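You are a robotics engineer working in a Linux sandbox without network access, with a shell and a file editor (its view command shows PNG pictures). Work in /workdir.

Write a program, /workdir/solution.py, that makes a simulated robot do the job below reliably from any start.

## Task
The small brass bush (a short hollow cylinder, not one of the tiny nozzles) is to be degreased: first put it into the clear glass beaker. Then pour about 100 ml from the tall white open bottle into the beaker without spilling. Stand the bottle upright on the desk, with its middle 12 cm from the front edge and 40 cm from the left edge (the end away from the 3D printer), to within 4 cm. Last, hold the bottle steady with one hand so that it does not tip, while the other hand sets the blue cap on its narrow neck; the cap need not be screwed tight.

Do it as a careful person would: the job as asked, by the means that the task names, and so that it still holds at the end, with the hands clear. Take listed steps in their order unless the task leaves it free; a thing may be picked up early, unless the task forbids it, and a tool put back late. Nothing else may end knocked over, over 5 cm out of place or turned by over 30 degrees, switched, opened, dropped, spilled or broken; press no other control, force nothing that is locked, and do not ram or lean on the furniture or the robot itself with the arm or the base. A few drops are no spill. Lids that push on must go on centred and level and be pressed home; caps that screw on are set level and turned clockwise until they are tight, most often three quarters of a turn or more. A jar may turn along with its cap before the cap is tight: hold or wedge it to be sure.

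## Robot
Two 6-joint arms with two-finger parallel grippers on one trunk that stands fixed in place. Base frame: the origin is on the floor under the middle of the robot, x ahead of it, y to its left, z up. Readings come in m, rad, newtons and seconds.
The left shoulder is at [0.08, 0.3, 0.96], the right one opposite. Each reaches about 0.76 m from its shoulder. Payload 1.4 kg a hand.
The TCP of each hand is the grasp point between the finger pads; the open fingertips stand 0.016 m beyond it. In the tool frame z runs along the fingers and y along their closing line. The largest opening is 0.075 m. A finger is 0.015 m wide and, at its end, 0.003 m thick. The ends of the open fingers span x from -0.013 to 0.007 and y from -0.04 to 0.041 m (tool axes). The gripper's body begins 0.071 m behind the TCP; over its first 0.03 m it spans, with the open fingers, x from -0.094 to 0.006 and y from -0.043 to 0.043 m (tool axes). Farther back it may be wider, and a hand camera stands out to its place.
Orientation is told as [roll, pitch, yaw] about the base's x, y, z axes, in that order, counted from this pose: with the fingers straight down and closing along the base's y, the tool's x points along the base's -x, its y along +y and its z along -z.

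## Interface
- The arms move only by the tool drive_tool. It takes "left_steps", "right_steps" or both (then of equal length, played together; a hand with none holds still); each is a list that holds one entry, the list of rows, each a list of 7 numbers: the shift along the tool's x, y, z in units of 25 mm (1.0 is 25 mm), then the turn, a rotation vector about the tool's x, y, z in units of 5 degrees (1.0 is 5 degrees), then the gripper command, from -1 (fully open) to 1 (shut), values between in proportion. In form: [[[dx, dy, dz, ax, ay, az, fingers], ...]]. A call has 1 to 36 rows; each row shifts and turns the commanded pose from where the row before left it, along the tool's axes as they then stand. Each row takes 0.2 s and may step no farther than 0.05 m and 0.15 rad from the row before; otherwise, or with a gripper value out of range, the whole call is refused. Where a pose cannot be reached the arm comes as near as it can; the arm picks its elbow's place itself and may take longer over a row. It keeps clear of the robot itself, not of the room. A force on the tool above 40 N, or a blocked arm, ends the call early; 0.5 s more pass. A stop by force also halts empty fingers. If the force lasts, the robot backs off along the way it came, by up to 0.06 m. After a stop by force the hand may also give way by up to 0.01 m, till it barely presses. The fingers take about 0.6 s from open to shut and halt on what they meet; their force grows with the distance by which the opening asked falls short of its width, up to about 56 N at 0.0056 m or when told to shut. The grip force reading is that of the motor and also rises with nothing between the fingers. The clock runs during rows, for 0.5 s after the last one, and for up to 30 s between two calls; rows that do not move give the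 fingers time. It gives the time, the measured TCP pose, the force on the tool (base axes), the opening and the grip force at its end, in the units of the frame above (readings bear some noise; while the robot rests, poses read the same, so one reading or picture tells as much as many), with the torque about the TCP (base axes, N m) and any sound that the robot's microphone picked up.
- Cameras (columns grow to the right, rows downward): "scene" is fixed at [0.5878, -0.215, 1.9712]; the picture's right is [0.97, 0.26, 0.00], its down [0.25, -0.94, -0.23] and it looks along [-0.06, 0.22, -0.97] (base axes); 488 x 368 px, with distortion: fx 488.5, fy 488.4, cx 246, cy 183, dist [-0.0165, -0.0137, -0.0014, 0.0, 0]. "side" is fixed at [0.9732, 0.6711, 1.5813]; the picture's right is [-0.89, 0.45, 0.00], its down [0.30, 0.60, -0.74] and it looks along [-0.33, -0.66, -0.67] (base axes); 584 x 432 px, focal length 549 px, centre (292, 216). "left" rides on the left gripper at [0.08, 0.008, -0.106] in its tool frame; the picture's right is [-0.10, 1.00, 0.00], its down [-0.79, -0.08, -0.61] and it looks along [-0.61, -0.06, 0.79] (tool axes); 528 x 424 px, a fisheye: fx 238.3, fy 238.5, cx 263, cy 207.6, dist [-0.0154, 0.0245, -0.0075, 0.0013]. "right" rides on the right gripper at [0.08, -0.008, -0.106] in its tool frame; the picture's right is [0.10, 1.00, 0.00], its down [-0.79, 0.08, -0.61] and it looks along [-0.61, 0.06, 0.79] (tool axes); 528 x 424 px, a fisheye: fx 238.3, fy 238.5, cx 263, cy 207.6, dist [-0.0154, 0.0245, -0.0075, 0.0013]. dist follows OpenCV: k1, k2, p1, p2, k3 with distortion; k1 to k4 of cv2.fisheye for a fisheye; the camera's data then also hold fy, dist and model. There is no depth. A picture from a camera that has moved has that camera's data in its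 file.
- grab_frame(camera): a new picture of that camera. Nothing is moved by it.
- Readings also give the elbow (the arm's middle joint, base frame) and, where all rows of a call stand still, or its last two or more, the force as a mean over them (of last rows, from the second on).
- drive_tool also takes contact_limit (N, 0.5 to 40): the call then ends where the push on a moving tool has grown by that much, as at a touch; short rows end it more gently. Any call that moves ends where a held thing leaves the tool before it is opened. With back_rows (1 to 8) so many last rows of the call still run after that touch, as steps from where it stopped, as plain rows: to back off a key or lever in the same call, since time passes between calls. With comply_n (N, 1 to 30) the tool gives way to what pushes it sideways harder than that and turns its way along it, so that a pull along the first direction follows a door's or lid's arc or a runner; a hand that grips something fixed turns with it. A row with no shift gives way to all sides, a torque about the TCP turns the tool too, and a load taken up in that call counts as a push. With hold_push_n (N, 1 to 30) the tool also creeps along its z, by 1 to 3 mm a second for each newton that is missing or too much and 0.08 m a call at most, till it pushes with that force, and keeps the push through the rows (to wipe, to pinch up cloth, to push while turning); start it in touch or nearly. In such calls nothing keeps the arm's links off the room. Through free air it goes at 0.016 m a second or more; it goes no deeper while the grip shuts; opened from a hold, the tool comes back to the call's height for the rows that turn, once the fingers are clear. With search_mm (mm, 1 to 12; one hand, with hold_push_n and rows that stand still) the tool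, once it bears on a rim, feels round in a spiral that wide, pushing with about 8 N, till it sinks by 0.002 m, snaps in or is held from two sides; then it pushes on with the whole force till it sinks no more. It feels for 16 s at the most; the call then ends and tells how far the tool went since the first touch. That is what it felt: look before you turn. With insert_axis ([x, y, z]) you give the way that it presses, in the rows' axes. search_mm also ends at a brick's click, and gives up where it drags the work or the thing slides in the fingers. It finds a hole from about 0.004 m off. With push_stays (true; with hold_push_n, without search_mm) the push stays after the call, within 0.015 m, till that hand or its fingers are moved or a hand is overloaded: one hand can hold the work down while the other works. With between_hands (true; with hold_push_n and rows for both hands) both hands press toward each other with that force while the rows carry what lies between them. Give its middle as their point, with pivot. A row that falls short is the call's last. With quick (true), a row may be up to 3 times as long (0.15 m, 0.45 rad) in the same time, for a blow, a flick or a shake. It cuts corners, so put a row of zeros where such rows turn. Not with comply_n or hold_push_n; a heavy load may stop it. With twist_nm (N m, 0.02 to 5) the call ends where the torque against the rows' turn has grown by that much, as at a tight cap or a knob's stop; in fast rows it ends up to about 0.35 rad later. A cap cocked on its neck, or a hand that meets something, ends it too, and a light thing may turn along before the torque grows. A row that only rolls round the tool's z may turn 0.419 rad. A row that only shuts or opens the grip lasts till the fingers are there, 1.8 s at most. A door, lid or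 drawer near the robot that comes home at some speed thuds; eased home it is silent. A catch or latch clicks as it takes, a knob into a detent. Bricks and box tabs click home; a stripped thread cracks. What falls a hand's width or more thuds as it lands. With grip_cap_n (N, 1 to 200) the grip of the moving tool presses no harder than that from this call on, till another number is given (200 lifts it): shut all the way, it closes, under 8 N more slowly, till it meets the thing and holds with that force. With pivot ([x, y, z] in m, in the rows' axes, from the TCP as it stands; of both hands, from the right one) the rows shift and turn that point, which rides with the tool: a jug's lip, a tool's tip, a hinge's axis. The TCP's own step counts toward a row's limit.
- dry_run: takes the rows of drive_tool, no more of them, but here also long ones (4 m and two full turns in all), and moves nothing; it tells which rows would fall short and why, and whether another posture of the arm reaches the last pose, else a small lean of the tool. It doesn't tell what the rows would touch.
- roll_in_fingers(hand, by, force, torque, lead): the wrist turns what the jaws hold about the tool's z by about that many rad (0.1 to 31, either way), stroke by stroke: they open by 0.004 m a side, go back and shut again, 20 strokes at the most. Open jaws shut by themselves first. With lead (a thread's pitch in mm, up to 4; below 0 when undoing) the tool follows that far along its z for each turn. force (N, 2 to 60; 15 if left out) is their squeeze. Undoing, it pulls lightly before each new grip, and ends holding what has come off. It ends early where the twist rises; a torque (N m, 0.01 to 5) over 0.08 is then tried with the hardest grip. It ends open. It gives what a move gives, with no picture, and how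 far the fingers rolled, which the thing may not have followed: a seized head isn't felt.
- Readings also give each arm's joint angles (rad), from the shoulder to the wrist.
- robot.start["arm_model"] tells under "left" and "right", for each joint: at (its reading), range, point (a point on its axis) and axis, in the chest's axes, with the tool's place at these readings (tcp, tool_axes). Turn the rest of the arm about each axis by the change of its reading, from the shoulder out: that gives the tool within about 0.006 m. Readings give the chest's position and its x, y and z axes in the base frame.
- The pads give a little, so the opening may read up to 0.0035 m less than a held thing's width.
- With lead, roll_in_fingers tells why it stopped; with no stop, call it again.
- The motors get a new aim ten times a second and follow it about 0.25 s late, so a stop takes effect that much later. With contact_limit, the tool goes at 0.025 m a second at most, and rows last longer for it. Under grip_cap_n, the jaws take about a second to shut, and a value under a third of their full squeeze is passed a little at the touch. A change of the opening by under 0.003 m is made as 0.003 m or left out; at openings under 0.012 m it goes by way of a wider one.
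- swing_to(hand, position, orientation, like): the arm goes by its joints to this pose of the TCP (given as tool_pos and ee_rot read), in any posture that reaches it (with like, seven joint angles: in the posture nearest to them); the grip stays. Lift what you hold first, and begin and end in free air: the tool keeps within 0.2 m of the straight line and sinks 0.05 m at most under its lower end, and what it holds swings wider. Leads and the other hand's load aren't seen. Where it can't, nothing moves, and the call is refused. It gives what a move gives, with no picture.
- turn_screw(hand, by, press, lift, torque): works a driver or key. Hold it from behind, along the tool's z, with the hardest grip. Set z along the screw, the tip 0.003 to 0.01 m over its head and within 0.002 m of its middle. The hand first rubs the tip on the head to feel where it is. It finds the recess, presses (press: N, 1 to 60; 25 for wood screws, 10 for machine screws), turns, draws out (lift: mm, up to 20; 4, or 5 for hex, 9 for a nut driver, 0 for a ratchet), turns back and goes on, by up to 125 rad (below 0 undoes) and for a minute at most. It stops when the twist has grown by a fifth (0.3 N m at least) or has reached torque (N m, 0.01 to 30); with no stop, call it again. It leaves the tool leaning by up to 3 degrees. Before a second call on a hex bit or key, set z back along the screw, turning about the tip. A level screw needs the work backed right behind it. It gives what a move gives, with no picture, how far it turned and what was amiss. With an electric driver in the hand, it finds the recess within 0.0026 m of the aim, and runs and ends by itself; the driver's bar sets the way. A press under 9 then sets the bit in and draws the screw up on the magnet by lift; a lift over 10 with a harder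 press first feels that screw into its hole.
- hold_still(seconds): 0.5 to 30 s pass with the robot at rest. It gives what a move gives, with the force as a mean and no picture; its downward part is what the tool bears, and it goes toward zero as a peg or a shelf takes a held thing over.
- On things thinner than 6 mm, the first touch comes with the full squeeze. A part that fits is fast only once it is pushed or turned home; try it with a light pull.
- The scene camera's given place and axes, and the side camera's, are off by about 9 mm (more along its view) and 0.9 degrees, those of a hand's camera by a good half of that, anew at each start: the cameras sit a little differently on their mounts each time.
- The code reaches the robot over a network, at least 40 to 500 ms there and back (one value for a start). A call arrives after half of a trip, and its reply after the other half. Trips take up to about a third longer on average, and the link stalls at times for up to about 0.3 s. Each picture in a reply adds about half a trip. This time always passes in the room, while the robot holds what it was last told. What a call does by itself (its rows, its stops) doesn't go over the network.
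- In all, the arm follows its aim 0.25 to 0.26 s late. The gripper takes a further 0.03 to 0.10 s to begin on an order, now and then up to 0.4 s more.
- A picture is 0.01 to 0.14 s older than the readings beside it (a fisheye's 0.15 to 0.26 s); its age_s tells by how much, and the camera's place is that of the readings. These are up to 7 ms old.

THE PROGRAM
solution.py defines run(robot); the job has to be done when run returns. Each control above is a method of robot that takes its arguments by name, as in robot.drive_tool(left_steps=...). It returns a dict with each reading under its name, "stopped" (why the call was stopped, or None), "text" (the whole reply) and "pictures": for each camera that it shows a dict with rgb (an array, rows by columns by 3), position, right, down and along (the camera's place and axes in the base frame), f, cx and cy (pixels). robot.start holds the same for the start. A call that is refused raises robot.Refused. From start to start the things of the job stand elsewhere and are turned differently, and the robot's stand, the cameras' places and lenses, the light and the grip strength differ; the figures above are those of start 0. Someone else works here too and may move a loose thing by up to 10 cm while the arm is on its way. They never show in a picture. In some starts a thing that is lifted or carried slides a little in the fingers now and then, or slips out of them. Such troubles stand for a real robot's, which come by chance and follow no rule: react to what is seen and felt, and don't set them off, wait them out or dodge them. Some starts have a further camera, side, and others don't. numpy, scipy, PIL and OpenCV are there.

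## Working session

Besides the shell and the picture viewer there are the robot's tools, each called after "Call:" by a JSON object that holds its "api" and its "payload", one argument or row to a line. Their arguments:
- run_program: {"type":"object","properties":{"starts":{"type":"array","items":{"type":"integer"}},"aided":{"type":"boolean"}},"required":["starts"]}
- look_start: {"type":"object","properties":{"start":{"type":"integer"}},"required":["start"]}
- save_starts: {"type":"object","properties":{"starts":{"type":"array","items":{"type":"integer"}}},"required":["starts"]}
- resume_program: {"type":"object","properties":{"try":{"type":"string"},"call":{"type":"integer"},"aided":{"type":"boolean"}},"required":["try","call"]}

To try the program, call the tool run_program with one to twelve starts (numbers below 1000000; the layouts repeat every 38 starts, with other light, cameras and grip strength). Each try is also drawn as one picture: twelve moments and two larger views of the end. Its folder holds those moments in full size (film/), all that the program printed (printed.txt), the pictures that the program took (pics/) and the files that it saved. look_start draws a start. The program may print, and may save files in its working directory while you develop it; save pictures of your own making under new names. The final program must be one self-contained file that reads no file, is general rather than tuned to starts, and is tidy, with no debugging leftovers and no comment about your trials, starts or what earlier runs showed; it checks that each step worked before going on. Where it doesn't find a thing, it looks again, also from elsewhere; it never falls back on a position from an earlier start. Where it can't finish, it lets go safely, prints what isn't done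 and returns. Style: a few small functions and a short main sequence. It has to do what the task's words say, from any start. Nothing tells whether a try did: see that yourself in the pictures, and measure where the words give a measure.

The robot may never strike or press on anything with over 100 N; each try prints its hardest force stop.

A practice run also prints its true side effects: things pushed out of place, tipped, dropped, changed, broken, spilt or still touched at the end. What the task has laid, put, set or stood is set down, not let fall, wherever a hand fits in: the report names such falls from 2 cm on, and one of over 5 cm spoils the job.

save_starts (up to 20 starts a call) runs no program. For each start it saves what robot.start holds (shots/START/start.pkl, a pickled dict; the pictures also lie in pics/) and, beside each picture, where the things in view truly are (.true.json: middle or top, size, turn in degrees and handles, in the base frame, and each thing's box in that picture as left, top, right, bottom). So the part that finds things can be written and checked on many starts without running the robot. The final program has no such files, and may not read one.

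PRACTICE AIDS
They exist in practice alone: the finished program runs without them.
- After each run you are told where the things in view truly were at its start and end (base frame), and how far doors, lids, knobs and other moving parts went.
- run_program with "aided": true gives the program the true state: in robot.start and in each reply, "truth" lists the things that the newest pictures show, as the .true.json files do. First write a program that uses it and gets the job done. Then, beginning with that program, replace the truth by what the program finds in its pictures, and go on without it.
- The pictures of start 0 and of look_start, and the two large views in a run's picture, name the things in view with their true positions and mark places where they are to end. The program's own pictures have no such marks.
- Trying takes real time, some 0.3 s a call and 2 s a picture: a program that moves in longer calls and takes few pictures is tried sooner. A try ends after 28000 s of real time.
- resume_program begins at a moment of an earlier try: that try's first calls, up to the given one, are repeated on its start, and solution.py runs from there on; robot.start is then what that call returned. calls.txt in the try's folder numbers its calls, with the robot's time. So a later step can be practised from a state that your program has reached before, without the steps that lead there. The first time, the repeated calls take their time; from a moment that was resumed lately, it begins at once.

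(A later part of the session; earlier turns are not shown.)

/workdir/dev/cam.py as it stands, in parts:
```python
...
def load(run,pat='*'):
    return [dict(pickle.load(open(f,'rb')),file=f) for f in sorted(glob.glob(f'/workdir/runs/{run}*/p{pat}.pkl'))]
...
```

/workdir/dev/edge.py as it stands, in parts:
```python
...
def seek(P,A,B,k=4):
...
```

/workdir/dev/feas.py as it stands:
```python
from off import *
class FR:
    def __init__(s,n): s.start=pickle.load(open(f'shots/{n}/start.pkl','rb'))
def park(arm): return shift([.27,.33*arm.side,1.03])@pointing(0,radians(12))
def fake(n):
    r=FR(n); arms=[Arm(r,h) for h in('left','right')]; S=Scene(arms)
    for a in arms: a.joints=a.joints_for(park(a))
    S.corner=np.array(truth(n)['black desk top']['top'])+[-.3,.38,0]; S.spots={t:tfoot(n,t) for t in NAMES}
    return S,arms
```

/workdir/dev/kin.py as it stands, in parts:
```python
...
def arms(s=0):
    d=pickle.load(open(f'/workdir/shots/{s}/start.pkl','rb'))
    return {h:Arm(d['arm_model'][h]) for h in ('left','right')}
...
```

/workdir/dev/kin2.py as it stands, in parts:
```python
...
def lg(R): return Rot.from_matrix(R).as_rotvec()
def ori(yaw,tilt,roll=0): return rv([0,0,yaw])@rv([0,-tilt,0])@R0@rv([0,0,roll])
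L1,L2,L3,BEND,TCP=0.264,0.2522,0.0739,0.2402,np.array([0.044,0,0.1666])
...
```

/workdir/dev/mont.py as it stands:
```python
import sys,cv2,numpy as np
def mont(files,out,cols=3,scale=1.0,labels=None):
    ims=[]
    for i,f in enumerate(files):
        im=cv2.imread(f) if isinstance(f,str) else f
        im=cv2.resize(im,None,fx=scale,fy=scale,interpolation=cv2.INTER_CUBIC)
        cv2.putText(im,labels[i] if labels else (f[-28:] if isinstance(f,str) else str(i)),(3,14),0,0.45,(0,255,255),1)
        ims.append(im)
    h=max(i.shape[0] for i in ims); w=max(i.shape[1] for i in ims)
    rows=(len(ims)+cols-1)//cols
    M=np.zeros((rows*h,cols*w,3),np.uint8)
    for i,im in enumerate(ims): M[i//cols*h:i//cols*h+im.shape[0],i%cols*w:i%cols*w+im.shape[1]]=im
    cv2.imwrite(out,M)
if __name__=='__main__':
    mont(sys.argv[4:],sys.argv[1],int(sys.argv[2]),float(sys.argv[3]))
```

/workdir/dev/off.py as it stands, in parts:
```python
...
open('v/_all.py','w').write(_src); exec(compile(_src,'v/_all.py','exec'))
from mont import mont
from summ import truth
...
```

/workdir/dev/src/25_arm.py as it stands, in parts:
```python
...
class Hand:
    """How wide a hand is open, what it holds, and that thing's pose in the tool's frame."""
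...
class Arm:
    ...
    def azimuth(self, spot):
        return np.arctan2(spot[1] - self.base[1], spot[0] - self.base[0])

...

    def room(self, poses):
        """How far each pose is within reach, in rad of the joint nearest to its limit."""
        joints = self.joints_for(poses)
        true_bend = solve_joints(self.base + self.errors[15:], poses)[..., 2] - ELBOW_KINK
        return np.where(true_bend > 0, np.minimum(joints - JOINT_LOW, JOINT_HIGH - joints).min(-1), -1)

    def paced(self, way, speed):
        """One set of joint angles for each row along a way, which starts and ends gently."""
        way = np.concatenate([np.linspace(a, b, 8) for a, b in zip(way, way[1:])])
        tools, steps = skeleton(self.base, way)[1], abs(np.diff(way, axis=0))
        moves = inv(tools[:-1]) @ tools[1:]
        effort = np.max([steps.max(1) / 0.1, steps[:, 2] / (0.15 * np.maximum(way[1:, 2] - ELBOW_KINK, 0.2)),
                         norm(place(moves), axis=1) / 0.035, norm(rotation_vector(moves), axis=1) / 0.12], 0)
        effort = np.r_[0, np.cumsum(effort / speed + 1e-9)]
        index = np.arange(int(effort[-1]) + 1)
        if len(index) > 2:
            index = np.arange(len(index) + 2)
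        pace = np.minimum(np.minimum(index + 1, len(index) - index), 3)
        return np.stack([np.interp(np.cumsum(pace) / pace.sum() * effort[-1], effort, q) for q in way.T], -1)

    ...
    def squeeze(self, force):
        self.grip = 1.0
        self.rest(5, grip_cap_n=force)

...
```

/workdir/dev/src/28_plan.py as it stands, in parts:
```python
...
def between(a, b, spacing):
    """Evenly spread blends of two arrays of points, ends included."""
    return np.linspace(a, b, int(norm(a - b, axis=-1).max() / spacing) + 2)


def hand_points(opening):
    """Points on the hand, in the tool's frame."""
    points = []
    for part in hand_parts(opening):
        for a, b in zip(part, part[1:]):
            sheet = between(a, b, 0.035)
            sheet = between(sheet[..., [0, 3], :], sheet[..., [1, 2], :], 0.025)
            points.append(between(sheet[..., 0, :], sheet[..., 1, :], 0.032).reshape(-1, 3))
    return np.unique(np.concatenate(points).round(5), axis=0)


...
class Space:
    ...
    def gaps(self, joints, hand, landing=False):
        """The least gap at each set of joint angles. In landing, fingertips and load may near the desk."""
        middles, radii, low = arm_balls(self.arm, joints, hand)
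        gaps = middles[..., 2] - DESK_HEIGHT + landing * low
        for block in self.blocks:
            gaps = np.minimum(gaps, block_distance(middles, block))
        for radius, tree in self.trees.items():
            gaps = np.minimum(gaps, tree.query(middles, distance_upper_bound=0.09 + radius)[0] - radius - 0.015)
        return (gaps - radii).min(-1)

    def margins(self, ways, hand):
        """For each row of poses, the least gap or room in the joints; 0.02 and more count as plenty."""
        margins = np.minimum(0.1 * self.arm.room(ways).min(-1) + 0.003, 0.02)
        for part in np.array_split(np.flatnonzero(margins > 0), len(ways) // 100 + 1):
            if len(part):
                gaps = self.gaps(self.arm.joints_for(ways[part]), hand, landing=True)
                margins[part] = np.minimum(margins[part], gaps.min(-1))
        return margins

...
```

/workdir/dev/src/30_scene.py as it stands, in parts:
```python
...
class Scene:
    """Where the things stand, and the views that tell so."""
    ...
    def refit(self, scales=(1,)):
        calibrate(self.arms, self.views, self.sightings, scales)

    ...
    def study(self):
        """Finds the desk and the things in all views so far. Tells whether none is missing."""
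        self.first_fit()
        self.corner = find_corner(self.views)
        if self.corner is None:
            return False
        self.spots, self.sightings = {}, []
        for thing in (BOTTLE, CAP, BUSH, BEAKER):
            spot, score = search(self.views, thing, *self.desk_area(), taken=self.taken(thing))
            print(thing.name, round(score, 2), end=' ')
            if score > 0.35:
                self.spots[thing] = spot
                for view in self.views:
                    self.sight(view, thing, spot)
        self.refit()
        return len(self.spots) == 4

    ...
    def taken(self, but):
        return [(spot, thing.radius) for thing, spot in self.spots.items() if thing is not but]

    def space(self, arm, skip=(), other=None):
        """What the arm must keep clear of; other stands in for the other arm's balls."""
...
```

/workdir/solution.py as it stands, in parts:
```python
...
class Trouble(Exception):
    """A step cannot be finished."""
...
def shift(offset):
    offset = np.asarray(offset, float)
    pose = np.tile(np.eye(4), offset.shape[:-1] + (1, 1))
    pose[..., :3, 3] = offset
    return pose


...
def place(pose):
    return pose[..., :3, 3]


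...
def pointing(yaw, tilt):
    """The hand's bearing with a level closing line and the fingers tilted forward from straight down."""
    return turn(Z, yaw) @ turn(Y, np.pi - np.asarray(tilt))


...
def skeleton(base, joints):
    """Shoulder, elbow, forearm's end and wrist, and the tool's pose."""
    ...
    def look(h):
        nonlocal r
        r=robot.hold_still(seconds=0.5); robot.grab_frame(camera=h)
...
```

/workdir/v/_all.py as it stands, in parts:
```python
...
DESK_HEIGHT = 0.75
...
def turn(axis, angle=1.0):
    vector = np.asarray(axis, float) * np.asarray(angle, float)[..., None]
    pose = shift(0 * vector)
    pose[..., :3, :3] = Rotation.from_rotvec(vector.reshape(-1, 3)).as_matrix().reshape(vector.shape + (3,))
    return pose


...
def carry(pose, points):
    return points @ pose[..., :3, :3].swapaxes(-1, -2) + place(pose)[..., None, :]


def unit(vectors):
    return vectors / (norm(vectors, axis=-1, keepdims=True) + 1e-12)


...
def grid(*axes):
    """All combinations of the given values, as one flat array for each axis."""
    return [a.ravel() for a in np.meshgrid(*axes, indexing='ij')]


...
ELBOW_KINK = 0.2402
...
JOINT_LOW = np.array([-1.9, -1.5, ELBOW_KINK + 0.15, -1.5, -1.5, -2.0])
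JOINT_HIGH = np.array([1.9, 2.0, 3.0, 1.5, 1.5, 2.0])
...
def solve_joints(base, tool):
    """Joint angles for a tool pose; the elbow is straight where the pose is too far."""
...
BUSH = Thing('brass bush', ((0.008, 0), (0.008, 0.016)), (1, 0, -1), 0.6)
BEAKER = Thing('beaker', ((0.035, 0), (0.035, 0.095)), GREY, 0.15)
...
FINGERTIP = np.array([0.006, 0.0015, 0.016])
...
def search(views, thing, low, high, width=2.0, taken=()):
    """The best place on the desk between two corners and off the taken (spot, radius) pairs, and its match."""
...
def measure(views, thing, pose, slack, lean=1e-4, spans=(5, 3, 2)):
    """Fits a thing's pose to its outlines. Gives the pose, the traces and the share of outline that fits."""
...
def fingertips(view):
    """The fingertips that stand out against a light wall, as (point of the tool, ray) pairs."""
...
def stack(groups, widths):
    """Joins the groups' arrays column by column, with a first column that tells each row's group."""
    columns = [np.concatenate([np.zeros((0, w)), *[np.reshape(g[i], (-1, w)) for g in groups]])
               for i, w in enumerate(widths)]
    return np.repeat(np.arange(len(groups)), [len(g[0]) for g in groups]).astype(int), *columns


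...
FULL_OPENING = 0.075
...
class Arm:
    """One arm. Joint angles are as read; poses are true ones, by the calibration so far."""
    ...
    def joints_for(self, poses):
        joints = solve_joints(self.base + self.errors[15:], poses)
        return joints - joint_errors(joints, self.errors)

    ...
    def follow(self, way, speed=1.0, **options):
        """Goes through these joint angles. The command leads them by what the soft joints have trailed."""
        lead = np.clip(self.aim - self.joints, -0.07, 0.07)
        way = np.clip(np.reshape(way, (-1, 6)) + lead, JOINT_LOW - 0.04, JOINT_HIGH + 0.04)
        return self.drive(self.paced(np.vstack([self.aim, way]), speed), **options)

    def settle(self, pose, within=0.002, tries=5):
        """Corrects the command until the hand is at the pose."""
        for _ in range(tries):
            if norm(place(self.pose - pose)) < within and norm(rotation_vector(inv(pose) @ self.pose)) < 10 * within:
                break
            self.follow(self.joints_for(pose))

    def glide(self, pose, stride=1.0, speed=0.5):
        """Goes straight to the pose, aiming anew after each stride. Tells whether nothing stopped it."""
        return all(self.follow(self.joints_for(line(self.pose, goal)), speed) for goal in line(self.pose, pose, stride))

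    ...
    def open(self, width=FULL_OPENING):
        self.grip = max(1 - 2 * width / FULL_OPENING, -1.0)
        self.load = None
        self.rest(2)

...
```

```bash
cd /workdir; python3 - <<'E'
p='dev/src/30_scene.py'; s=open(p).read()
s=s.replace("            print(thing.name, round(score, 2), end=' ')\n","            DBG(thing.name, round(score, 2), end=' ')\n")
s+='''
    def travel(self, arm, pose, speed=1.0):
        """Takes the hand to the pose by a clear way."""
        for _ in range(3):
            route = self.space(arm).route(pose, arm.hand)
            if route is None:
                break
            if all(arm.follow(joints, speed) for joints in route if abs(joints - arm.joints).max() > 0.03):
                return arm.settle(pose, 0.004, 3)
        raise Trouble(f'the {arm.name} arm finds no clear way')

    def park(self, arm):
        self.travel(arm, posture(arm, *PARKED))

    def find(self, view, thing):
        """The thing's foot as this view shows it, or None. A thing that has been moved gets a new spot."""
        spot = self.spots[thing]
        width = np.clip(0.9 / norm(spot - place(view.camera)), 2, 6)
        foot, score = search([view], thing, spot[:2] - 0.015, spot[:2] + 0.015, width)
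        if score < 0.7:
            other, rival = search([view], thing, spot[:2] - 0.13, spot[:2] + 0.13, width, self.taken(thing))
            DBG('    find', thing.name, round(score, 2), round(rival, 2), (other - spot).round(3))
            if rival > max(score + 0.25, 0.65):
                foot, score, self.spots[thing] = other, rival, other
        pose, (seen,), share = measure([view], thing, shift(foot), 0.006, spans=(8, 5, 3, 2))
        if score < 0.35 or share < 0.4:
            return None
        self.sightings.append((view, self.spots[thing], seen))
        return place(pose)

    def watch(self, arm):
        """Takes a picture and learns from it. Gives the things that it shows."""
        view = arm.look()
        self.views.append(view)
        shown = [thing for thing in list(self.spots) if self.find(view, thing) is not None]
        self.refit()
        return shown

    def glance(self, arm, thing, foot):
        """The foot of a thing close by, as seen from where the hand is now; None if it is not there."""
        pose, _, share = measure([arm.look()], thing, shift(foot), 0.006, spans=(10, 6, 3, 2))
        DBG('    glance', thing.name, (1e3 * (place(pose) - foot)).round(1), round(share, 2))
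        return place(pose) if share > 0.25 else None


# ---------------------------------------------------------------- survey

# Poses of the left hand, mirrored for the right one: x, y, z, and yaw and tilt in degrees.
PARKED = (0.27, 0.33, 1.03, 0, 12)
LOOKOUTS = (((0.28, 0.17, 1.0, -18, 10), (0.42, 0.02, 1.0, -12, 20), (0.52, 0.12, 1.0, -62, 30)),
            ((0.4, 0.2, 1.0, -35, 20), (0.54, 0.1, 0.99, -5, 38), (0.42, -0.03, 0.98, -35, 30)))


def posture(arm, x, y, z, yaw, tilt):
    return shift([x, y * arm.side, z]) @ pointing(radians(yaw) * arm.side, radians(tilt))


def sight_fingertips(scene, arm):
    """Holds the fingers up against the wall, open and shut, to learn how the camera sits."""
    for across in (0.08, 0.02, 0.14):
        arm.follow(arm.joints_for(posture(arm, 0.48, across * arm.side, 0.99, -5, 50)))
        for width in (0, FULL_OPENING):
            arm.open(width)
            view = arm.look()
            arm.tips += fingertips(view)
        scene.views.append(view)
        if len(arm.tips) >= 3:
            break


def survey(scene):
    """Looks over the desk with both hands, from more places if need be, until all things are found."""
    for arm in scene.arms:
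        arm.glide(posture(arm, *PARKED), speed=1.0)
    for lookouts in LOOKOUTS:
        for arm in scene.arms:
            for lookout in lookouts:
                arm.follow(arm.joints_for(posture(arm, *lookout)))
                scene.views.append(arm.look())
            if not arm.tips:
                sight_fingertips(scene, arm)
            arm.follow(arm.joints_for(posture(arm, *PARKED)))
        if scene.study():
            return
    raise Trouble('not all things are found')
'''
open(p,'w').write(s)
E
cat > dev/rec.py <<'E'


# ======== DEV recorder
import pickle as _pk, traceback as _tb
np.set_printoptions(formatter={'float':lambda x:'%.4g'%x}, linewidth=200)
_dbg=open('dbg.txt','w')
def DBG(*a,**k): print(*a,**k,file=_dbg,flush=True)
class _Rec:
    def __init__(s, robot):
        s._r = robot; s.start = robot.start; s.Refused = robot.Refused; s.log = [('start', {}, robot.start)]
    def __getattr__(s, n):
        def call(**kw):
            r = getattr(s._r, n)(**kw); s.log.append((n, kw, r))
            if n=='grab_frame' and 'SCENE' in globals():
                r['state']=dict(errors=[a.errors.copy() for a in SCENE.arms],spots={t.name:p.copy() for t,p in SCENE.spots.items()},hold=[a.hold for a in SCENE.arms])
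                DBG('  pic %d (call %d) %s'%(sum(l[0]==n for l in s.log)-1,len(s.log)-1,kw['camera']))
            if r.get('stopped'): print('  [call %d %s stopped: %s]' % (len(s.log) - 1, n, r['stopped'])); DBG('  [call %d stopped: %s]' % (len(s.log) - 1, r['stopped']))
            return r
        return call
_init=Scene.__init__
def _i(s,arms):
    global SCENE; SCENE=s; _init(s,arms)
Scene.__init__=_i
_run = run
def run(robot):
    global REC
    REC = _Rec(robot)
    try: _run(REC)
    finally: _pk.dump(REC.log, open('log.pkl', 'wb'))
E
sed -i "s/^from mont import mont/DBG=lambda *a,**k:None\nfrom mont import mont/" dev/off.py
cat > dev/x1.py <<'E'


def run(robot):
    scene = Scene([Arm(robot, 'left'), Arm(robot, 'right')]); arm = scene.arms[0]
    survey(scene)
    DBG(scene.corner, [len(a.tips) for a in scene.arms])
    P = lambda z: shift([0.70, 0.17, z]) @ pointing(radians(-12), radians(72))
    scene.travel(arm, P(0.86)); print(len(scene.watch(arm)))
    for z in np.arange(0.83, 0.775, -0.004):
        arm.follow(arm.joints_for(P(z)))
        r = REC.log[-1][2]
        print('%.3f %.3f cam %.4f lead %.1f f %.0f'%(z, place(arm.pose)[2], place(arm.pose @ arm.mount)[2]-.75, 1e3*place(skeleton(arm.base,arm.aim)[1]-skeleton(arm.base,arm.joints)[1])[2], r['left_ft_force'][2]), end=' | ')
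    arm.look(); robot.grab_frame(camera='scene')
    arm.glide(P(0.86))
E
cat > dev/mk.sh <<'E'
#!/bin/sh
cd /workdir; cat dev/src/*.py ${1:+dev/$1.py} dev/rec.py > solution.py; python3 -m py_compile solution.py
E
chmod +x dev/mk.sh; dev/mk.sh x1
```

```text
(no output)
```

Call:
{"api": "run_program", "payload": {
  "starts": [13]
}}

```text
start 13: the program ran to its end; ended at 81 s after 58 calls; force stops 1, the hardest at 40 N; side effects: none; picture: runs/011_start13/film.png
truly, at the start (base frame, m): brass bush middle [0.739, 0.052, 0.758], turned 27.0 degrees; lab beaker middle [0.389, 0.17, 0.797], turned 52.0 degrees; alcohol bottle middle [0.293, -0.072, 0.827], turned 22.0 degrees; black desk top top [0.55, -0.03, 0.75], turned -90.0 degrees; alcohol bottle cap middle [0.429, 0.03, 0.758], turned -90.0 degrees; spray button middle [0.478, -0.34, 0.858], slid to -0.0 (shut 0.0, open 0.004); spray bottle middle [0.478, -0.34, 0.798], turned -142.0 degrees; pennant key tag middle [0.408, 0.258, 0.753], turned -137.0 degrees; printed test tower middle [0.536, -0.288, 0.871], turned -82.0 degrees; pencil middle [0.477, -0.274, 0.754], turned -108.0 degrees; sticky note middle [0.312, -0.234, 0.754], its own corners [[0.271, -0.2, 0.753], [0.277, -0.275, 0.753], [0.352, -0.269, 0.754], [0.346, -0.194, 0.754]], 100% lying open; sticky note pad middle [0.311, -0.235, 0.751], turned -85.0 degrees; pennant key tag middle [0.5, 0.237, 0.753], turned -142.0 degrees; head end stop middle [0.505, -0.481, 0.942], slid to -0.0 (shut 0.0, open 0.002); rubber grommet middle [0.38, 0.473, 0.753], turned 0.0 degrees; spray cap middle [0.306, -0.478, 0.764], turned -90.0 degrees
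truly, at the end (base frame, m): brass bush middle [0.739, 0.052, 0.758], turned 27.0 degrees; lab beaker middle [0.389, 0.17, 0.797], turned 52.0 degrees; alcohol bottle middle [0.293, -0.072, 0.827], turned 22.0 degrees; black desk top top [0.55, -0.03, 0.75], turned -90.0 degrees; alcohol bottle cap middle [0.429, 0.03, 0.758], turned -90.0 degrees; pennant key tag middle [0.5, 0.237, 0.753], turned -142.0 degrees; spray button middle [0.478, -0.34, 0.858], slid to -0.0 (shut 0.0, open 0.004); print head lead middle [0.516, -0.459, 1.046]; sticky note middle [0.312, -0.234, 0.754], its own corners [[0.271, -0.2, 0.753], [0.277, -0.275, 0.753], [0.352, -0.269, 0.754], [0.346, -0.194, 0.754]], 100% lying open; cable winder middle [0.72, 0.464, 0.754], turned -178.0 degrees; sticky note pad middle [0.311, -0.235, 0.751], turned -85.0 degrees; pennant key tag middle [0.408, 0.258, 0.753], turned -137.0 degrees; spray cap middle [0.306, -0.478, 0.764], turned -90.0 degrees; print head middle [0.488, -0.528, 0.925], slid to 0.0 (shut 0.0, open 0.17); printed test tower middle [0.536, -0.288, 0.871], turned -82.0 degrees; spray bottle middle [0.478, -0.34, 0.798], turned -142.0 degrees
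truly, parts that move: spray button slides from 0 (shut) to 4 (open) mm: -0 at the start, -0 to -0 on the way, -0 at the end; head end stop slides from 0 (shut) to 2 (open) mm: -0 at the start, -0 to -0 on the way, -0 at the end; print head slides from 0 (shut) to 170 (open) mm: 0 at the start, 0 to 0 on the way, 0 at the end; gantry end stop slides from 0 (shut) to 2 (open) mm: -0 at the start, -0 to -0 on the way, -0 at the end; right box flap turns from 0 (shut) to 255 (open) degrees: 246 at the start, 246 to 246 on the way, 246 at the end; taped box flap turns from 0 (shut) to 255 (open) degrees: 238 at the start, 238 to 238 on the way, 238 at the end
1
0.830 0.837 cam 0.0411 lead -11.4 f 2 | 0.826 0.825 cam 0.0313 lead -10.0 f 2 | 0.822 0.821 cam 0.0281 lead -9.2 f 3 | 0.818 0.814 cam 0.0221 lead -5.0 f 2 | 0.814 0.813 cam 0.0195 lead -3.8 f 2 | 0.810 0.810 cam 0.0168 lead -3.8 f 4 | 0.806 0.812 cam 0.0169 lead -9.4 f 2 | 0.802 0.811 cam 0.0161 lead -18.8 f 7 | 0.798 0.811 cam 0.0156 lead -31.9 f 12 | 0.794 0.811 cam 0.0151 lead 0.0 f 15 | 0.790 0.810 cam 0.0137 lead -19.9 f 24 |   [call 52 drive_tool stopped: stopped in row 1 (left hand): the force on the tool passed its limit at 40 N (the readings are from after the stop); the commanded pose is now the measured one]
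0.786 0.812 cam 0.0168 lead 0.0 f 3 | 0.782 0.815 cam 0.0161 lead -33.3 f 13 | 0.778 0.813 cam 0.0138 lead 0.0 f 26 |
```

```bash
cd /workdir; python3 - <<'E'
p='dev/src/28_plan.py'; s=open(p).read()
s=s.replace("def hand_points(opening):","def hand_points(opening, spacing=0.035):").replace("sheet = between(a, b, 0.035)","sheet = between(a, b, spacing)")
s=s.replace("gaps = middles[..., 2] - DESK_HEIGHT + landing * low","gaps = middles[..., 2] - DESK_HEIGHT + landing * (0.006 + 0.02 * low)")
s=s.replace('''        """For each row of poses, the least gap or room in the joints; 0.02 and more count as plenty."""
        margins = np.minimum(0.1 * self.arm.room(ways).min(-1) + 0.003, 0.02)
''','''        """For each row of poses, the least gap or spare reach; 0.025 and more count as plenty."""
        margins = np.minimum(self.arm.room(ways).min(-1), 0.025)
''')
open(p,'w').write(s)
p='dev/src/25_arm.py'; s=open(p).read()
a=s.index("    def room(self"); b=s.index("    def paced")
s=s[:a]+'''    def room(self, poses):
        """About how far each pose is within reach."""
        joints = self.joints_for(poses)
        stretch = np.cos((solve_joints(self.base + self.errors[15:], poses)[..., 2] - ELBOW_KINK) / 2)
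        slack = np.delete(np.minimum(joints - JOINT_LOW, JOINT_HIGH - joints), 2, -1).min(-1)
        return np.where(stretch < 0.998, np.minimum(0.1 * slack, 0.003 + 0.998 - stretch), -1)

'''+s[b:]
open(p,'w').write(s)
E
cat > dev/src/40_steps.py <<'E'


# ---------------------------------------------------------------- picking up

PAD = np.array([-0.003, 0.0, 0.009])       # where the fingertips bear on a small thing


def risk(margins):
    return np.where(margins > 0, np.exp(-margins.clip(0) / 0.005), np.inf)


def pinches(arm, thing, spot, opening, tilts, rolls):
    """Ways down to a fingertip grasp of a small thing, from its foot; and what speaks against each."""
    yaw, tilt, roll, high, back = grid(radians(np.arange(-80, 81, 10)), radians(tilts), radians(rolls),
                                       (0.004, 0.007, 0.009, 0.011), (0, 0.03))
    bearing = pointing(yaw + arm.azimuth(spot), tilt) @ turn(Z, roll)
    held, apart = (carry(bearing, FINGERTIP - PAD + np.outer([half, -half - 0.003], Y))[..., 2]
                   for half in (thing.radius - 0.0015, opening / 2 + 0.0015))
    height = high - held.max(-1)
    grasps = shift(height[:, None] * Z) @ bearing @ shift(-PAD)
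    away = 0.055 * Z + back[:, None] * unit(arm.base - spot)
    ways = shift(away[:, None] * [[1], [0.35], [0]]) @ grasps[:, None]
    faults = np.exp((high - 0.014) / 0.003) + 0.5 * roll ** 2 + 0.01 * (abs(yaw) + abs(tilt - 0.5))
    keep = height + apart.min(-1) > 0
    return ways[keep], faults[keep]


def close_in(scene, thing, plan):
    """Brings an open hand round the thing, by the way that plan() gives. Gives the arm and the way as gone."""
    for _ in range(5):
        spot = scene.spots[thing].copy()
        arm, opening, way = plan()
        if abs(arm.opening - opening) > 0.004:
            arm.open(opening)
        scene.travel(arm, shift(spot) @ way[0])
        if thing not in scene.watch(arm):
            scene.seek(thing)
        elif norm(scene.spots[thing] - spot) < 0.015:
            arm, _, way = plan(arm)
            foot = scene.spots[thing]
            scene.travel(arm, shift(foot) @ way[0])
            for pose in way[1:]:
                foot = scene.glance(arm, thing, foot)
                if foot is None or not arm.glide(shift(foot) @ pose, 0.015):
                    break
                arm.settle(shift(foot) @ pose, 0.0015, 4)
                DBG('  at', (1e3 * (place(arm.pose) - place(shift(foot) @ pose))).round(1), np.degrees(arm.aim - arm.joints).round(1))
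            else:
                return arm, shift(foot) @ way, foot
            arm.glide(shift(scene.spots[thing]) @ way[0])
    raise Trouble(f'the {thing.name} cannot be reached')


def holds(arm):
    """Whether the fingers are still as far apart as the load is wide."""
    return arm.load is not None and arm.opening > 1.6 * arm.load.radius - 0.003


def pick_up(scene, thing, plan, force):
    """Grasps and lifts the thing. Gives the arm that holds it."""
    for _ in range(4):
        arm, way, foot = close_in(scene, thing, plan)
        opening = arm.opening
        arm.squeeze(force)
        arm.load, arm.hold = thing, inv(arm.pose) @ shift(foot)
        DBG('  grasped', arm.opening)
        if not holds(arm):
            arm.open(opening)
        arm.glide(way[0])
        if holds(arm):
            del scene.spots[thing]
            return arm
        arm.open(opening)
    raise Trouble(f'the {thing.name} does not stay in the fingers')


# ---------------------------------------------------------------- the bush

def plan_bush(scene, arms):
    spot, options = scene.spots[BUSH], []
    for arm in arms:
        for opening, rolls in ((0.04, (0,)), (0.03, (-30, -20, 20, 30))):
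            ways, faults = pinches(arm, BUSH, spot, opening, (0, 15, 30, 40, 45, 49, 52, 54, 56, 58, 60, 62), rolls)
            margins = scene.space(arm, [BUSH]).margins(shift(spot) @ ways, Hand(opening))
            faults = faults + risk(margins)
            options.append((faults.min(), arm, opening, ways[faults.argmin()]))
            if faults.min() < 0.2:
                break
    fault, *choice = min(options, key=lambda option: option[0])
    DBG('  plan_bush', round(fault, 2), choice[0].name, choice[1], 'yaw,tilt,roll', np.degrees(Rotation.from_matrix(choice[2][-1][:3, :3]).as_euler('ZYZ') * [1, -1, 1] + [0, np.pi, 0]).round(), 'z', place(choice[2][-1])[2].round(4))
    if fault == np.inf:
        raise Trouble('the bush is out of reach')
    return choice


def plan_drop(scene, arm):
    """The way down into the beaker, from its foot, that takes the held bush deepest."""
    spot = scene.spots[BEAKER]
    yaw, tilt, ahead = grid(radians(np.arange(-60, 61, 15)), radians(np.arange(0, 70, 5)), np.arange(-0.02, 0.017, 0.004))
    heading = yaw + arm.azimuth(spot)
    poses = turn(Z, heading) @ shift(ahead[:, None] * X) @ pointing(0, tilt) @ shift(-PAD)
    points = carry(poses, hand_points(0.022, 0.003))
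    depth = np.where(norm(points[..., :2], axis=-1) > BEAKER.radius - 0.006, points[..., 2], 1).min(-1)
    ways = np.stack([shift(Z * (BEAKER.height + 0.03)) @ poses, shift(np.outer(BEAKER.height - depth, Z)) @ poses], 1)
    faults = risk(scene.space(arm, [BEAKER]).margins(shift(spot) @ ways, arm.hand)) - 20 * depth + 0.01 * abs(yaw)
    i = faults.argmin(); DBG('  plan_drop', faults[i].round(2), np.degrees([yaw[i], tilt[i]]), ahead[i].round(3), 'depth', depth[i].round(3))
    if faults.min() == np.inf:
        raise Trouble('the beaker is out of reach')
    return ways[faults.argmin()]


def drop_bush(scene):
    arm = pick_up(scene, BUSH, lambda *arm: plan_bush(scene, arm or scene.arms), 20)
    for _ in range(3):
        spot, way = scene.spots[BEAKER].copy(), plan_drop(scene, arm)
        scene.travel(arm, shift(spot) @ way[0])
        if BEAKER in scene.watch(arm) and norm(scene.spots[BEAKER] - spot) < 0.015:
            break
    foot = scene.glance(arm, BEAKER, scene.spots[BEAKER])
    arm.settle(shift(foot) @ way[0])
    arm.glide(shift(foot) @ way[1], 0.01)
    DBG('  in beaker', (1e3 * place(arm.pose - shift(foot) @ way[1])).round(1), arm.opening)
    arm.look()
    arm.open(0.022)
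    arm.glide(shift(foot) @ way[0], 0.015)
    arm.look()
    scene.park(arm)
E
cat > dev/t.py <<'E'
from feas import *
import off
off.DBG=lambda *a,**k:print(*a,end=' ')
for n in range(38):
    S,arms=fake(n); t=time.time(); print(n,end='')
    try:
        a,o,w=plan_bush(S,arms); a.opening=o
        r=S.space(a).route(shift(S.spots[BUSH])@w[0],a.hand); print('route',r is not None,end='')
        a.opening=.016; a.load=BUSH; a.hold=inv(w[-1]); a.joints=a.joints_for(shift(S.spots.pop(BUSH))@w[0])
        w=plan_drop(S,a); r=S.space(a).route(shift(S.spots[BEAKER])@w[0],a.hand); print('route',r is not None,end='')
    except Trouble as e: print(e,end='')
    print(' %.1fs'%(time.time()-t))
E
python3 dev/t.py | sed 's/yaw,tilt,roll//; s/plan_//g; s/route //g; s/  */ /g'
```

```text
0 bush 0.27 left 0.04 [-12.0 54.0 0.0] z 0.0183 True drop -0.36 [ 0.0 20.0] 0.004 depth 0.019 True 2.1s
1 bush 0.04 left 0.04 [-14.0 40.0 0.0] z 0.0201 True drop -0.32 [ 0.0 25.0] 0.008 depth 0.016 True 2.2s
2 bush 0.11 left 0.04 [-23.0 52.0 0.0] z 0.0186 True drop -0.36 [ 0.0 20.0] 0.004 depth 0.019 True 2.5s
3 bush 0.05 left 0.04 [ -9.0 49.0 0.0] z 0.019 True drop -0.36 [ 0.0 20.0] 0.004 depth 0.019 True 2.2s
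4 bush 0.05 left 0.04 [-23.0 45.0 -0.0] z 0.0196 True drop -0.36 [ 0.0 20.0] 0.004 depth 0.019 True 2.3s
5 bush 0.41 right 0.04 [ 72.0 56.0 0.0] z 0.0229 True drop -0.26 [ 0.0 40.0] 0.012 depth 0.013 True 5.3s
6 bush 0.06 left 0.04 [-26.0 49.0 -0.0] z 0.019 True drop -0.11 [ 0.0 55.0] 0.012 depth 0.006 True 1.3s
7 bush 0.05 left 0.04 [-24.0 45.0 -0.0] z 0.0196 True drop -0.36 [ 0.0 20.0] 0.004 depth 0.019 True 2.2s
8 bush 0.07 right 0.04 [ 18.0 49.0 0.0] z 0.019 True drop -0.36 [ 0.0 20.0] 0.004 depth 0.019 True 2.5s
9 bush 0.21 left 0.04 [-30.0 52.0 -0.0] z 0.0186 True drop -0.32 [ 0.0 25.0] 0.008 depth 0.016 True 2.1s
10 bush 0.27 right 0.03 [ 39.0 49.0 20.0] z 0.0197 True drop -0.15 [ 0.0 50.0] 0.012 depth 0.008 True 3.6s
11 bush 0.04 left 0.04 [-20.0 40.0 0.0] z 0.0201 True drop -0.32 [ 0.0 25.0] 0.008 depth 0.016 True 2.2s
12 bush 0.05 left 0.04 [-12.0 45.0 0.0] z 0.0196 True drop -0.19 [ 0.0 45.0] 0.012 depth 0.01 True 1.8s
13 bush 0.55 left 0.03 [-20.0 58.0 20.0] z 0.0199 True drop -0.36 [ 0.0 20.0] 0.004 depth 0.019 True 1.8s
14 bush 0.06 left 0.04 [-101.0 45.0 0.0] z 0.0196 True drop -0.36 [ 0.0 20.0] 0.004 depth 0.019 True 5.8s
15 bush 0.12 left 0.04 [ -6.0 52.0 0.0] z 0.0186 True drop -0.36 [ 0.0 20.0] 0.004 depth 0.019 True 2.5s
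16 bush 0.23 right 0.04 [ 22.0 54.0 0.0] z 0.0183 True drop inf [-60.0 0.0] -0.02 depth -0.007 the beaker is out of reach 0.6s
17 bush 0.35 left 0.03 [ -6.0 56.0 20.0] z 0.0204 True drop -0.36 [ 0.0 20.0] 0.004 depth 0.019 True 2.7s
18 bush 0.19 left 0.04 [-58.0 52.0 0.0] z 0.0186 True drop -0.27 [ 0.0 35.0] 0.012 depth 0.015 True 2.1s
19 bush 0.04 right 0.04 [ 27.0 30.0 0.0] z 0.0209 True drop -0.26 [ 0.0 40.0] 0.012 depth 0.013 True 3.5s
20 bush 0.05 right 0.04 [ 47.0 40.0 -0.0] z 0.0201 True drop -0.36 [ 0.0 20.0] 0.004 depth 0.019 True 2.8s
21 bush 0.05 right 0.04 [ 19.0 45.0 0.0] z 0.0196 True drop -0.26 [ 0.0 40.0] 0.012 depth 0.013 True 2.8s
22 bush 0.04 left 0.04 [-28.0 30.0 0.0] z 0.0209 True drop -0.36 [ 0.0 20.0] 0.004 depth 0.019 True 3.6s
23 bush 0.05 left 0.04 [-29.0 45.0 0.0] z 0.0196 True drop 0.02 [ 0.0 65.0] 0.004 depth -0.0 True 1.6s
24 bush 0.05 left 0.04 [-34.0 45.0 0.0] z 0.0196 True drop -0.3 [ 0.0 35.0] 0.012 depth 0.015 True 2.7s
25 bush 0.52 left 0.03 [-10.0 58.0 20.0] z 0.0199 True drop -0.15 [ 0.0 50.0] 0.012 depth 0.008 True 1.5s
26 bush 0.06 left 0.04 [-15.0 49.0 0.0] z 0.019 True drop -0.36 [ 0.0 20.0] 0.004 depth 0.019 True 2.1s
27 bush 0.05 left 0.04 [-17.0 45.0 0.0] z 0.0196 True drop -0.36 [ 0.0 20.0] 0.004 depth 0.019 True 2.1s
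28 bush 0.06 left 0.04 [-31.0 49.0 0.0] z 0.019 True drop -0.3 [ 0.0 35.0] 0.012 depth 0.015 True 2.4s
29 bush 0.06 left 0.04 [-63.0 40.0 -0.0] z 0.0201 True drop -0.32 [ 0.0 25.0] 0.008 depth 0.016 True 3.5s
30 bush 0.5 left 0.03 [-15.0 58.0 20.0] z 0.0199 True drop inf [-60.0 0.0] -0.02 depth -0.007 the beaker is out of reach 0.4s
31 bush 0.05 left 0.04 [-26.0 45.0 -0.0] z 0.0196 True drop -0.36 [ 0.0 20.0] 0.004 depth 0.019 True 2.6s
32 bush 0.11 left 0.04 [-15.0 52.0 -0.0] z 0.0186 True drop -0.11 [ 0.0 55.0] 0.012 depth 0.006 True 1.6s
33 bush 0.11 left 0.04 [-14.0 52.0 0.0] z 0.0186 True drop -0.24 [ 0.0 40.0] 0.012 depth 0.013 True 1.5s
34 bush 0.37 left 0.03 [-14.0 56.0 20.0] z 0.0204 True drop -0.3 [ 0.0 35.0] 0.012 depth 0.015 True 1.9s
35 bush 0.59 left 0.04 [ 8.0 56.0 0.0] z 0.0179 True drop -0.3 [ 0.0 35.0] 0.012 depth 0.015 True 2.8s
36 bush 0.04 left 0.04 [-21.0 30.0 0.0] z 0.0209 True drop -0.32 [ 0.0 25.0] 0.008 depth 0.016 True 2.8s
37 bush 0.19 left 0.04 [-21.0 52.0 0.0] z 0.0186 True drop -0.36 [ 0.0 20.0] 0.004 depth 0.019 True 1.7s
```

```bash
cd /workdir; sed -i 's/radians(np.arange(0, 70, 5)), np.arange(-0.02, 0.017, 0.004)/radians(np.arange(0, 95, 5)), np.arange(-0.012, 0.017, 0.004)/' dev/src/40_steps.py
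cat >> dev/src/30_scene.py <<'E'
E
python3 - <<'E'
p='/workdir/dev/src/30_scene.py'; s=open(p).read()
s=s.replace('''    def glance(self''','''    def seek(self, thing):
        raise Trouble('seek ' + thing.name)

    def glance(self''')
open(p,'w').write(s)
E
cat > dev/x2.py <<'E'


def run(robot):
    scene = Scene([Arm(robot, 'left'), Arm(robot, 'right')])
    survey(scene)
    DBG(scene.corner, [len(a.tips) for a in scene.arms])
    drop_bush(scene)
E
dev/mk.sh x2
```

```text
(no output)
```

Call:
{"api": "run_program", "payload": {
  "starts": [1,13,23]
}}

```text
start 1: the program ran to its end; ended at 144 s after 89 calls; force stops 1, the hardest at 40 N; side effects: none; picture: runs/012_start1/film.png
truly, at the start (base frame, m): brass bush middle [0.672, 0.146, 0.758], turned -171.0 degrees; lab beaker middle [0.547, 0.036, 0.797], turned -59.0 degrees; alcohol bottle middle [0.375, -0.129, 0.827], turned 174.0 degrees; black desk top top [0.65, -0.08, 0.75], turned -90.0 degrees; alcohol bottle cap middle [0.42, 0.041, 0.758], turned -90.0 degrees; sticky note middle [0.412, -0.284, 0.754], its own corners [[0.371, -0.25, 0.753], [0.377, -0.325, 0.753], [0.452, -0.319, 0.754], [0.446, -0.244, 0.754]], 100% lying open; sticky note pad middle [0.411, -0.285, 0.751], turned -85.0 degrees; pennant key tag middle [0.508, 0.208, 0.753], turned -137.0 degrees; rubber grommet middle [0.48, 0.423, 0.753], turned 0.0 degrees; spray button middle [0.578, -0.39, 0.858], slid to -0.0 (shut 0.0, open 0.004); spray bottle middle [0.578, -0.39, 0.798], turned -142.0 degrees; pencil middle [0.577, -0.324, 0.754], turned -108.0 degrees; printed test tower middle [0.636, -0.338, 0.871], turned -82.0 degrees; spray cap middle [0.406, -0.528, 0.764], turned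 -90.0 degrees; pennant key tag middle [0.6, 0.187, 0.753], turned -142.0 degrees; nozzle packet middle [0.618, -0.152, 0.757], turned -140.0 degrees
truly, at the end (base frame, m): brass bush middle [0.537, 0.042, 0.762], turned -97.0 degrees; lab beaker middle [0.547, 0.036, 0.797], turned -59.0 degrees; alcohol bottle middle [0.375, -0.129, 0.827], turned 174.0 degrees; black desk top top [0.65, -0.08, 0.75], turned -90.0 degrees; alcohol bottle cap middle [0.42, 0.041, 0.758], turned -90.0 degrees; sticky note middle [0.412, -0.284, 0.754], its own corners [[0.371, -0.25, 0.753], [0.377, -0.325, 0.753], [0.452, -0.319, 0.754], [0.446, -0.244, 0.754]], 100% lying open; next sticky note middle [0.412, -0.284, 0.753], its own corners [[0.371, -0.25, 0.753], [0.377, -0.325, 0.753], [0.452, -0.319, 0.753], [0.446, -0.244, 0.753]], 100% lying open; sticky note pad middle [0.411, -0.285, 0.751], turned -85.0 degrees; rubber grommet middle [0.48, 0.423, 0.753], turned 0.0 degrees; spray cap middle [0.406, -0.528, 0.764], turned -90.0 degrees; spray button middle [0.578, -0.39, 0.858], slid to -0.0 (shut 0.0, open 0.004); pennant key tag middle [0.508, 0.208, 0.753], turned -137.0 degrees; print head lead middle [0.616, -0.509, 1.046]; spray bottle middle [0.578, -0.39, 0.798], turned -142.0 degrees; printed test tower middle [0.636, -0.338, 0.871], turned -82.0 degrees; pencil middle [0.577, -0.324, 0.754], turned -108.0 degrees
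truly, parts that move: spray button slides from 0 (shut) to 4 (open) mm: -0 at the start, -0 to -0 on the way, -0 at the end; head end stop slides from 0 (shut) to 2 (open) mm: -0 at the start, -0 to -0 on the way, -0 at the end; gantry end stop slides from 0 (shut) to 2 (open) mm: -0 at the start, -0 to -0 on the way, -0 at the end; print head slides from 0 (shut) to 170 (open) mm: 0 at the start, 0 to 0 on the way, 0 at the end; taped box flap turns from 0 (shut) to 255 (open) degrees: 238 at the start, 238 to 238 on the way, 238 at the end; right box flap turns from 0 (shut) to 255 (open) degrees: 246 at the start, 246 to 246 on the way, 246 at the end
  [call 65 drive_tool stopped: stopped in row 3 (left hand): the force on the tool passed its limit at 40 N (the readings are from after the stop); the commanded pose is now the measured one]

start 13: the program ran to its end; ended at 156 s after 101 calls; force stops 0; side effects: none; picture: runs/012_start13/film.png
truly, at the start (base frame, m): brass bush middle [0.739, 0.052, 0.758], turned 27.0 degrees; lab beaker middle [0.389, 0.17, 0.797], turned 52.0 degrees; alcohol bottle middle [0.293, -0.072, 0.827], turned 22.0 degrees; black desk top top [0.55, -0.03, 0.75], turned -90.0 degrees; alcohol bottle cap middle [0.429, 0.03, 0.758], turned -90.0 degrees; spray button middle [0.478, -0.34, 0.858], slid to -0.0 (shut 0.0, open 0.004); spray bottle middle [0.478, -0.34, 0.798], turned -142.0 degrees; pennant key tag middle [0.408, 0.258, 0.753], turned -137.0 degrees; printed test tower middle [0.536, -0.288, 0.871], turned -82.0 degrees; pencil middle [0.477, -0.274, 0.754], turned -108.0 degrees; sticky note middle [0.312, -0.234, 0.754], its own corners [[0.271, -0.2, 0.753], [0.277, -0.275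, 0.753], [0.352, -0.269, 0.754], [0.346, -0.194, 0.754]], 100% lying open; sticky note pad middle [0.311, -0.235, 0.751], turned -85.0 degrees; pennant key tag middle [0.5, 0.237, 0.753], turned -142.0 degrees; head end stop middle [0.505, -0.481, 0.942], slid to -0.0 (shut 0.0, open 0.002); rubber grommet middle [0.38, 0.473, 0.753], turned 0.0 degrees; spray cap middle [0.306, -0.478, 0.764], turned -90.0 degrees
truly, at the end (base frame, m): brass bush middle [0.389, 0.168, 0.762], turned 63.0 degrees; lab beaker middle [0.389, 0.17, 0.797], turned 52.0 degrees; alcohol bottle middle [0.293, -0.072, 0.827], turned 22.0 degrees; black desk top top [0.55, -0.03, 0.75], turned -90.0 degrees; alcohol bottle cap middle [0.429, 0.03, 0.758], turned -90.0 degrees; spray button middle [0.478, -0.34, 0.858], slid to -0.0 (shut 0.0, open 0.004); print head lead middle [0.516, -0.459, 1.046]; sticky note middle [0.312, -0.234, 0.754], its own corners [[0.271, -0.2, 0.753], [0.277, -0.275, 0.753], [0.352, -0.269, 0.754], [0.346, -0.194, 0.754]], 100% lying open; sticky note pad middle [0.311, -0.235, 0.751], turned -85.0 degrees; spray cap middle [0.306, -0.478, 0.764], turned -90.0 degrees; print head middle [0.488, -0.528, 0.925], slid to 0.0 (shut 0.0, open 0.17); printed test tower middle [0.536, -0.288, 0.871], turned -82.0 degrees; spray bottle middle [0.478, -0.34, 0.798], turned -142.0 degrees; pennant key tag middle [0.408, 0.258, 0.753], turned -137.0 degrees; rubber grommet middle [0.38, 0.473, 0.753], turned 0.0 degrees; pencil middle [0.477, -0.274, 0.754], turned -108.0 degrees
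truly, parts that move: spray button slides from 0 (shut) to 4 (open) mm: -0 at the start, -0 to -0 on the way, -0 at the end; head end stop slides from 0 (shut) to 2 (open) mm: -0 at the start, -0 to -0 on the way, -0 at the end; print head slides from 0 (shut) to 170 (open) mm: 0 at the start, 0 to 0 on the way, 0 at the end; gantry end stop slides from 0 (shut) to 2 (open) mm: -0 at the start, -0 to -0 on the way, -0 at the end; right box flap turns from 0 (shut) to 255 (open) degrees: 246 at the start, 246 to 246 on the way, 246 at the end; taped box flap turns from 0 (shut) to 255 (open) degrees: 238 at the start, 238 to 238 on the way, 238 at the end
  [call 69 drive_tool stopped: stopped in row 5 (left hand): the arm was blocked (hand on something outside); the commanded pose is now the measured one]
  [call 72 drive_tool stopped: stopped in row 2 (left hand): the arm was blocked (hand on something outside); the commanded pose is now the measured one]

start 23: the program ran to its end; ended at 143 s after 80 calls; force stops 0; side effects: none; picture: runs/012_start23/film.png
truly, at the start (base frame, m): brass bush middle [0.674, 0.093, 0.758], turned 148.0 degrees; lab beaker middle [0.732, 0.019, 0.797], turned -84.0 degrees; alcohol bottle middle [0.495, -0.034, 0.827], turned 139.0 degrees; black desk top top [0.75, -0.08, 0.75], turned -90.0 degrees; alcohol bottle cap middle [0.592, -0.02, 0.758], turned -90.0 degrees; sticky note middle [0.512, -0.284, 0.754], its own corners [[0.471, -0.25, 0.753], [0.477, -0.325, 0.753], [0.552, -0.319, 0.754], [0.546, -0.244, 0.754]], 100% lying open; sticky note pad middle [0.511, -0.285, 0.751], turned -85.0 degrees; rubber grommet middle [0.58, 0.423, 0.753], turned 0.0 degrees; pennant key tag middle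 [0.608, 0.208, 0.753], turned -137.0 degrees; spray cap middle [0.506, -0.528, 0.764], turned -90.0 degrees; spray button middle [0.678, -0.39, 0.858], slid to -0.0 (shut 0.0, open 0.004); spray bottle middle [0.678, -0.39, 0.798], turned -142.0 degrees; pencil middle [0.677, -0.324, 0.754], turned -108.0 degrees; printed test tower middle [0.736, -0.338, 0.871], turned -82.0 degrees; pennant key tag middle [0.7, 0.187, 0.753], turned -142.0 degrees; nozzle packet middle [0.718, -0.152, 0.757], turned -140.0 degrees
truly, at the end (base frame, m): brass bush middle [0.721, 0.027, 0.762], turned 64.0 degrees; lab beaker middle [0.733, 0.018, 0.797], turned -84.0 degrees; alcohol bottle middle [0.495, -0.034, 0.827], turned 139.0 degrees; black desk top top [0.75, -0.08, 0.75], turned -90.0 degrees; alcohol bottle cap middle [0.592, -0.02, 0.758], turned -90.0 degrees; sticky note middle [0.512, -0.284, 0.754], its own corners [[0.471, -0.25, 0.753], [0.477, -0.325, 0.753], [0.552, -0.319, 0.754], [0.546, -0.244, 0.754]], 100% lying open; sticky note pad middle [0.511, -0.285, 0.751], turned -85.0 degrees; spray cap middle [0.506, -0.528, 0.764], turned -90.0 degrees; rubber grommet middle [0.58, 0.423, 0.753], turned 0.0 degrees; spray button middle [0.678, -0.39, 0.858], slid to -0.0 (shut 0.0, open 0.004)
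truly, parts that move: spray button slides from 0 (shut) to 4 (open) mm: -0 at the start, -0 to -0 on the way, -0 at the end; print head slides from 0 (shut) to 170 (open) mm: 0 at the start, 0 to 0 on the way, 0 at the end; gantry end stop slides from 0 (shut) to 2 (open) mm: -0 at the start, -0 to -0 on the way, -0 at the end; right box flap turns from 0 (shut) to 255 (open) degrees: 246 at the start, 246 to 246 on the way, 246 at the end
```

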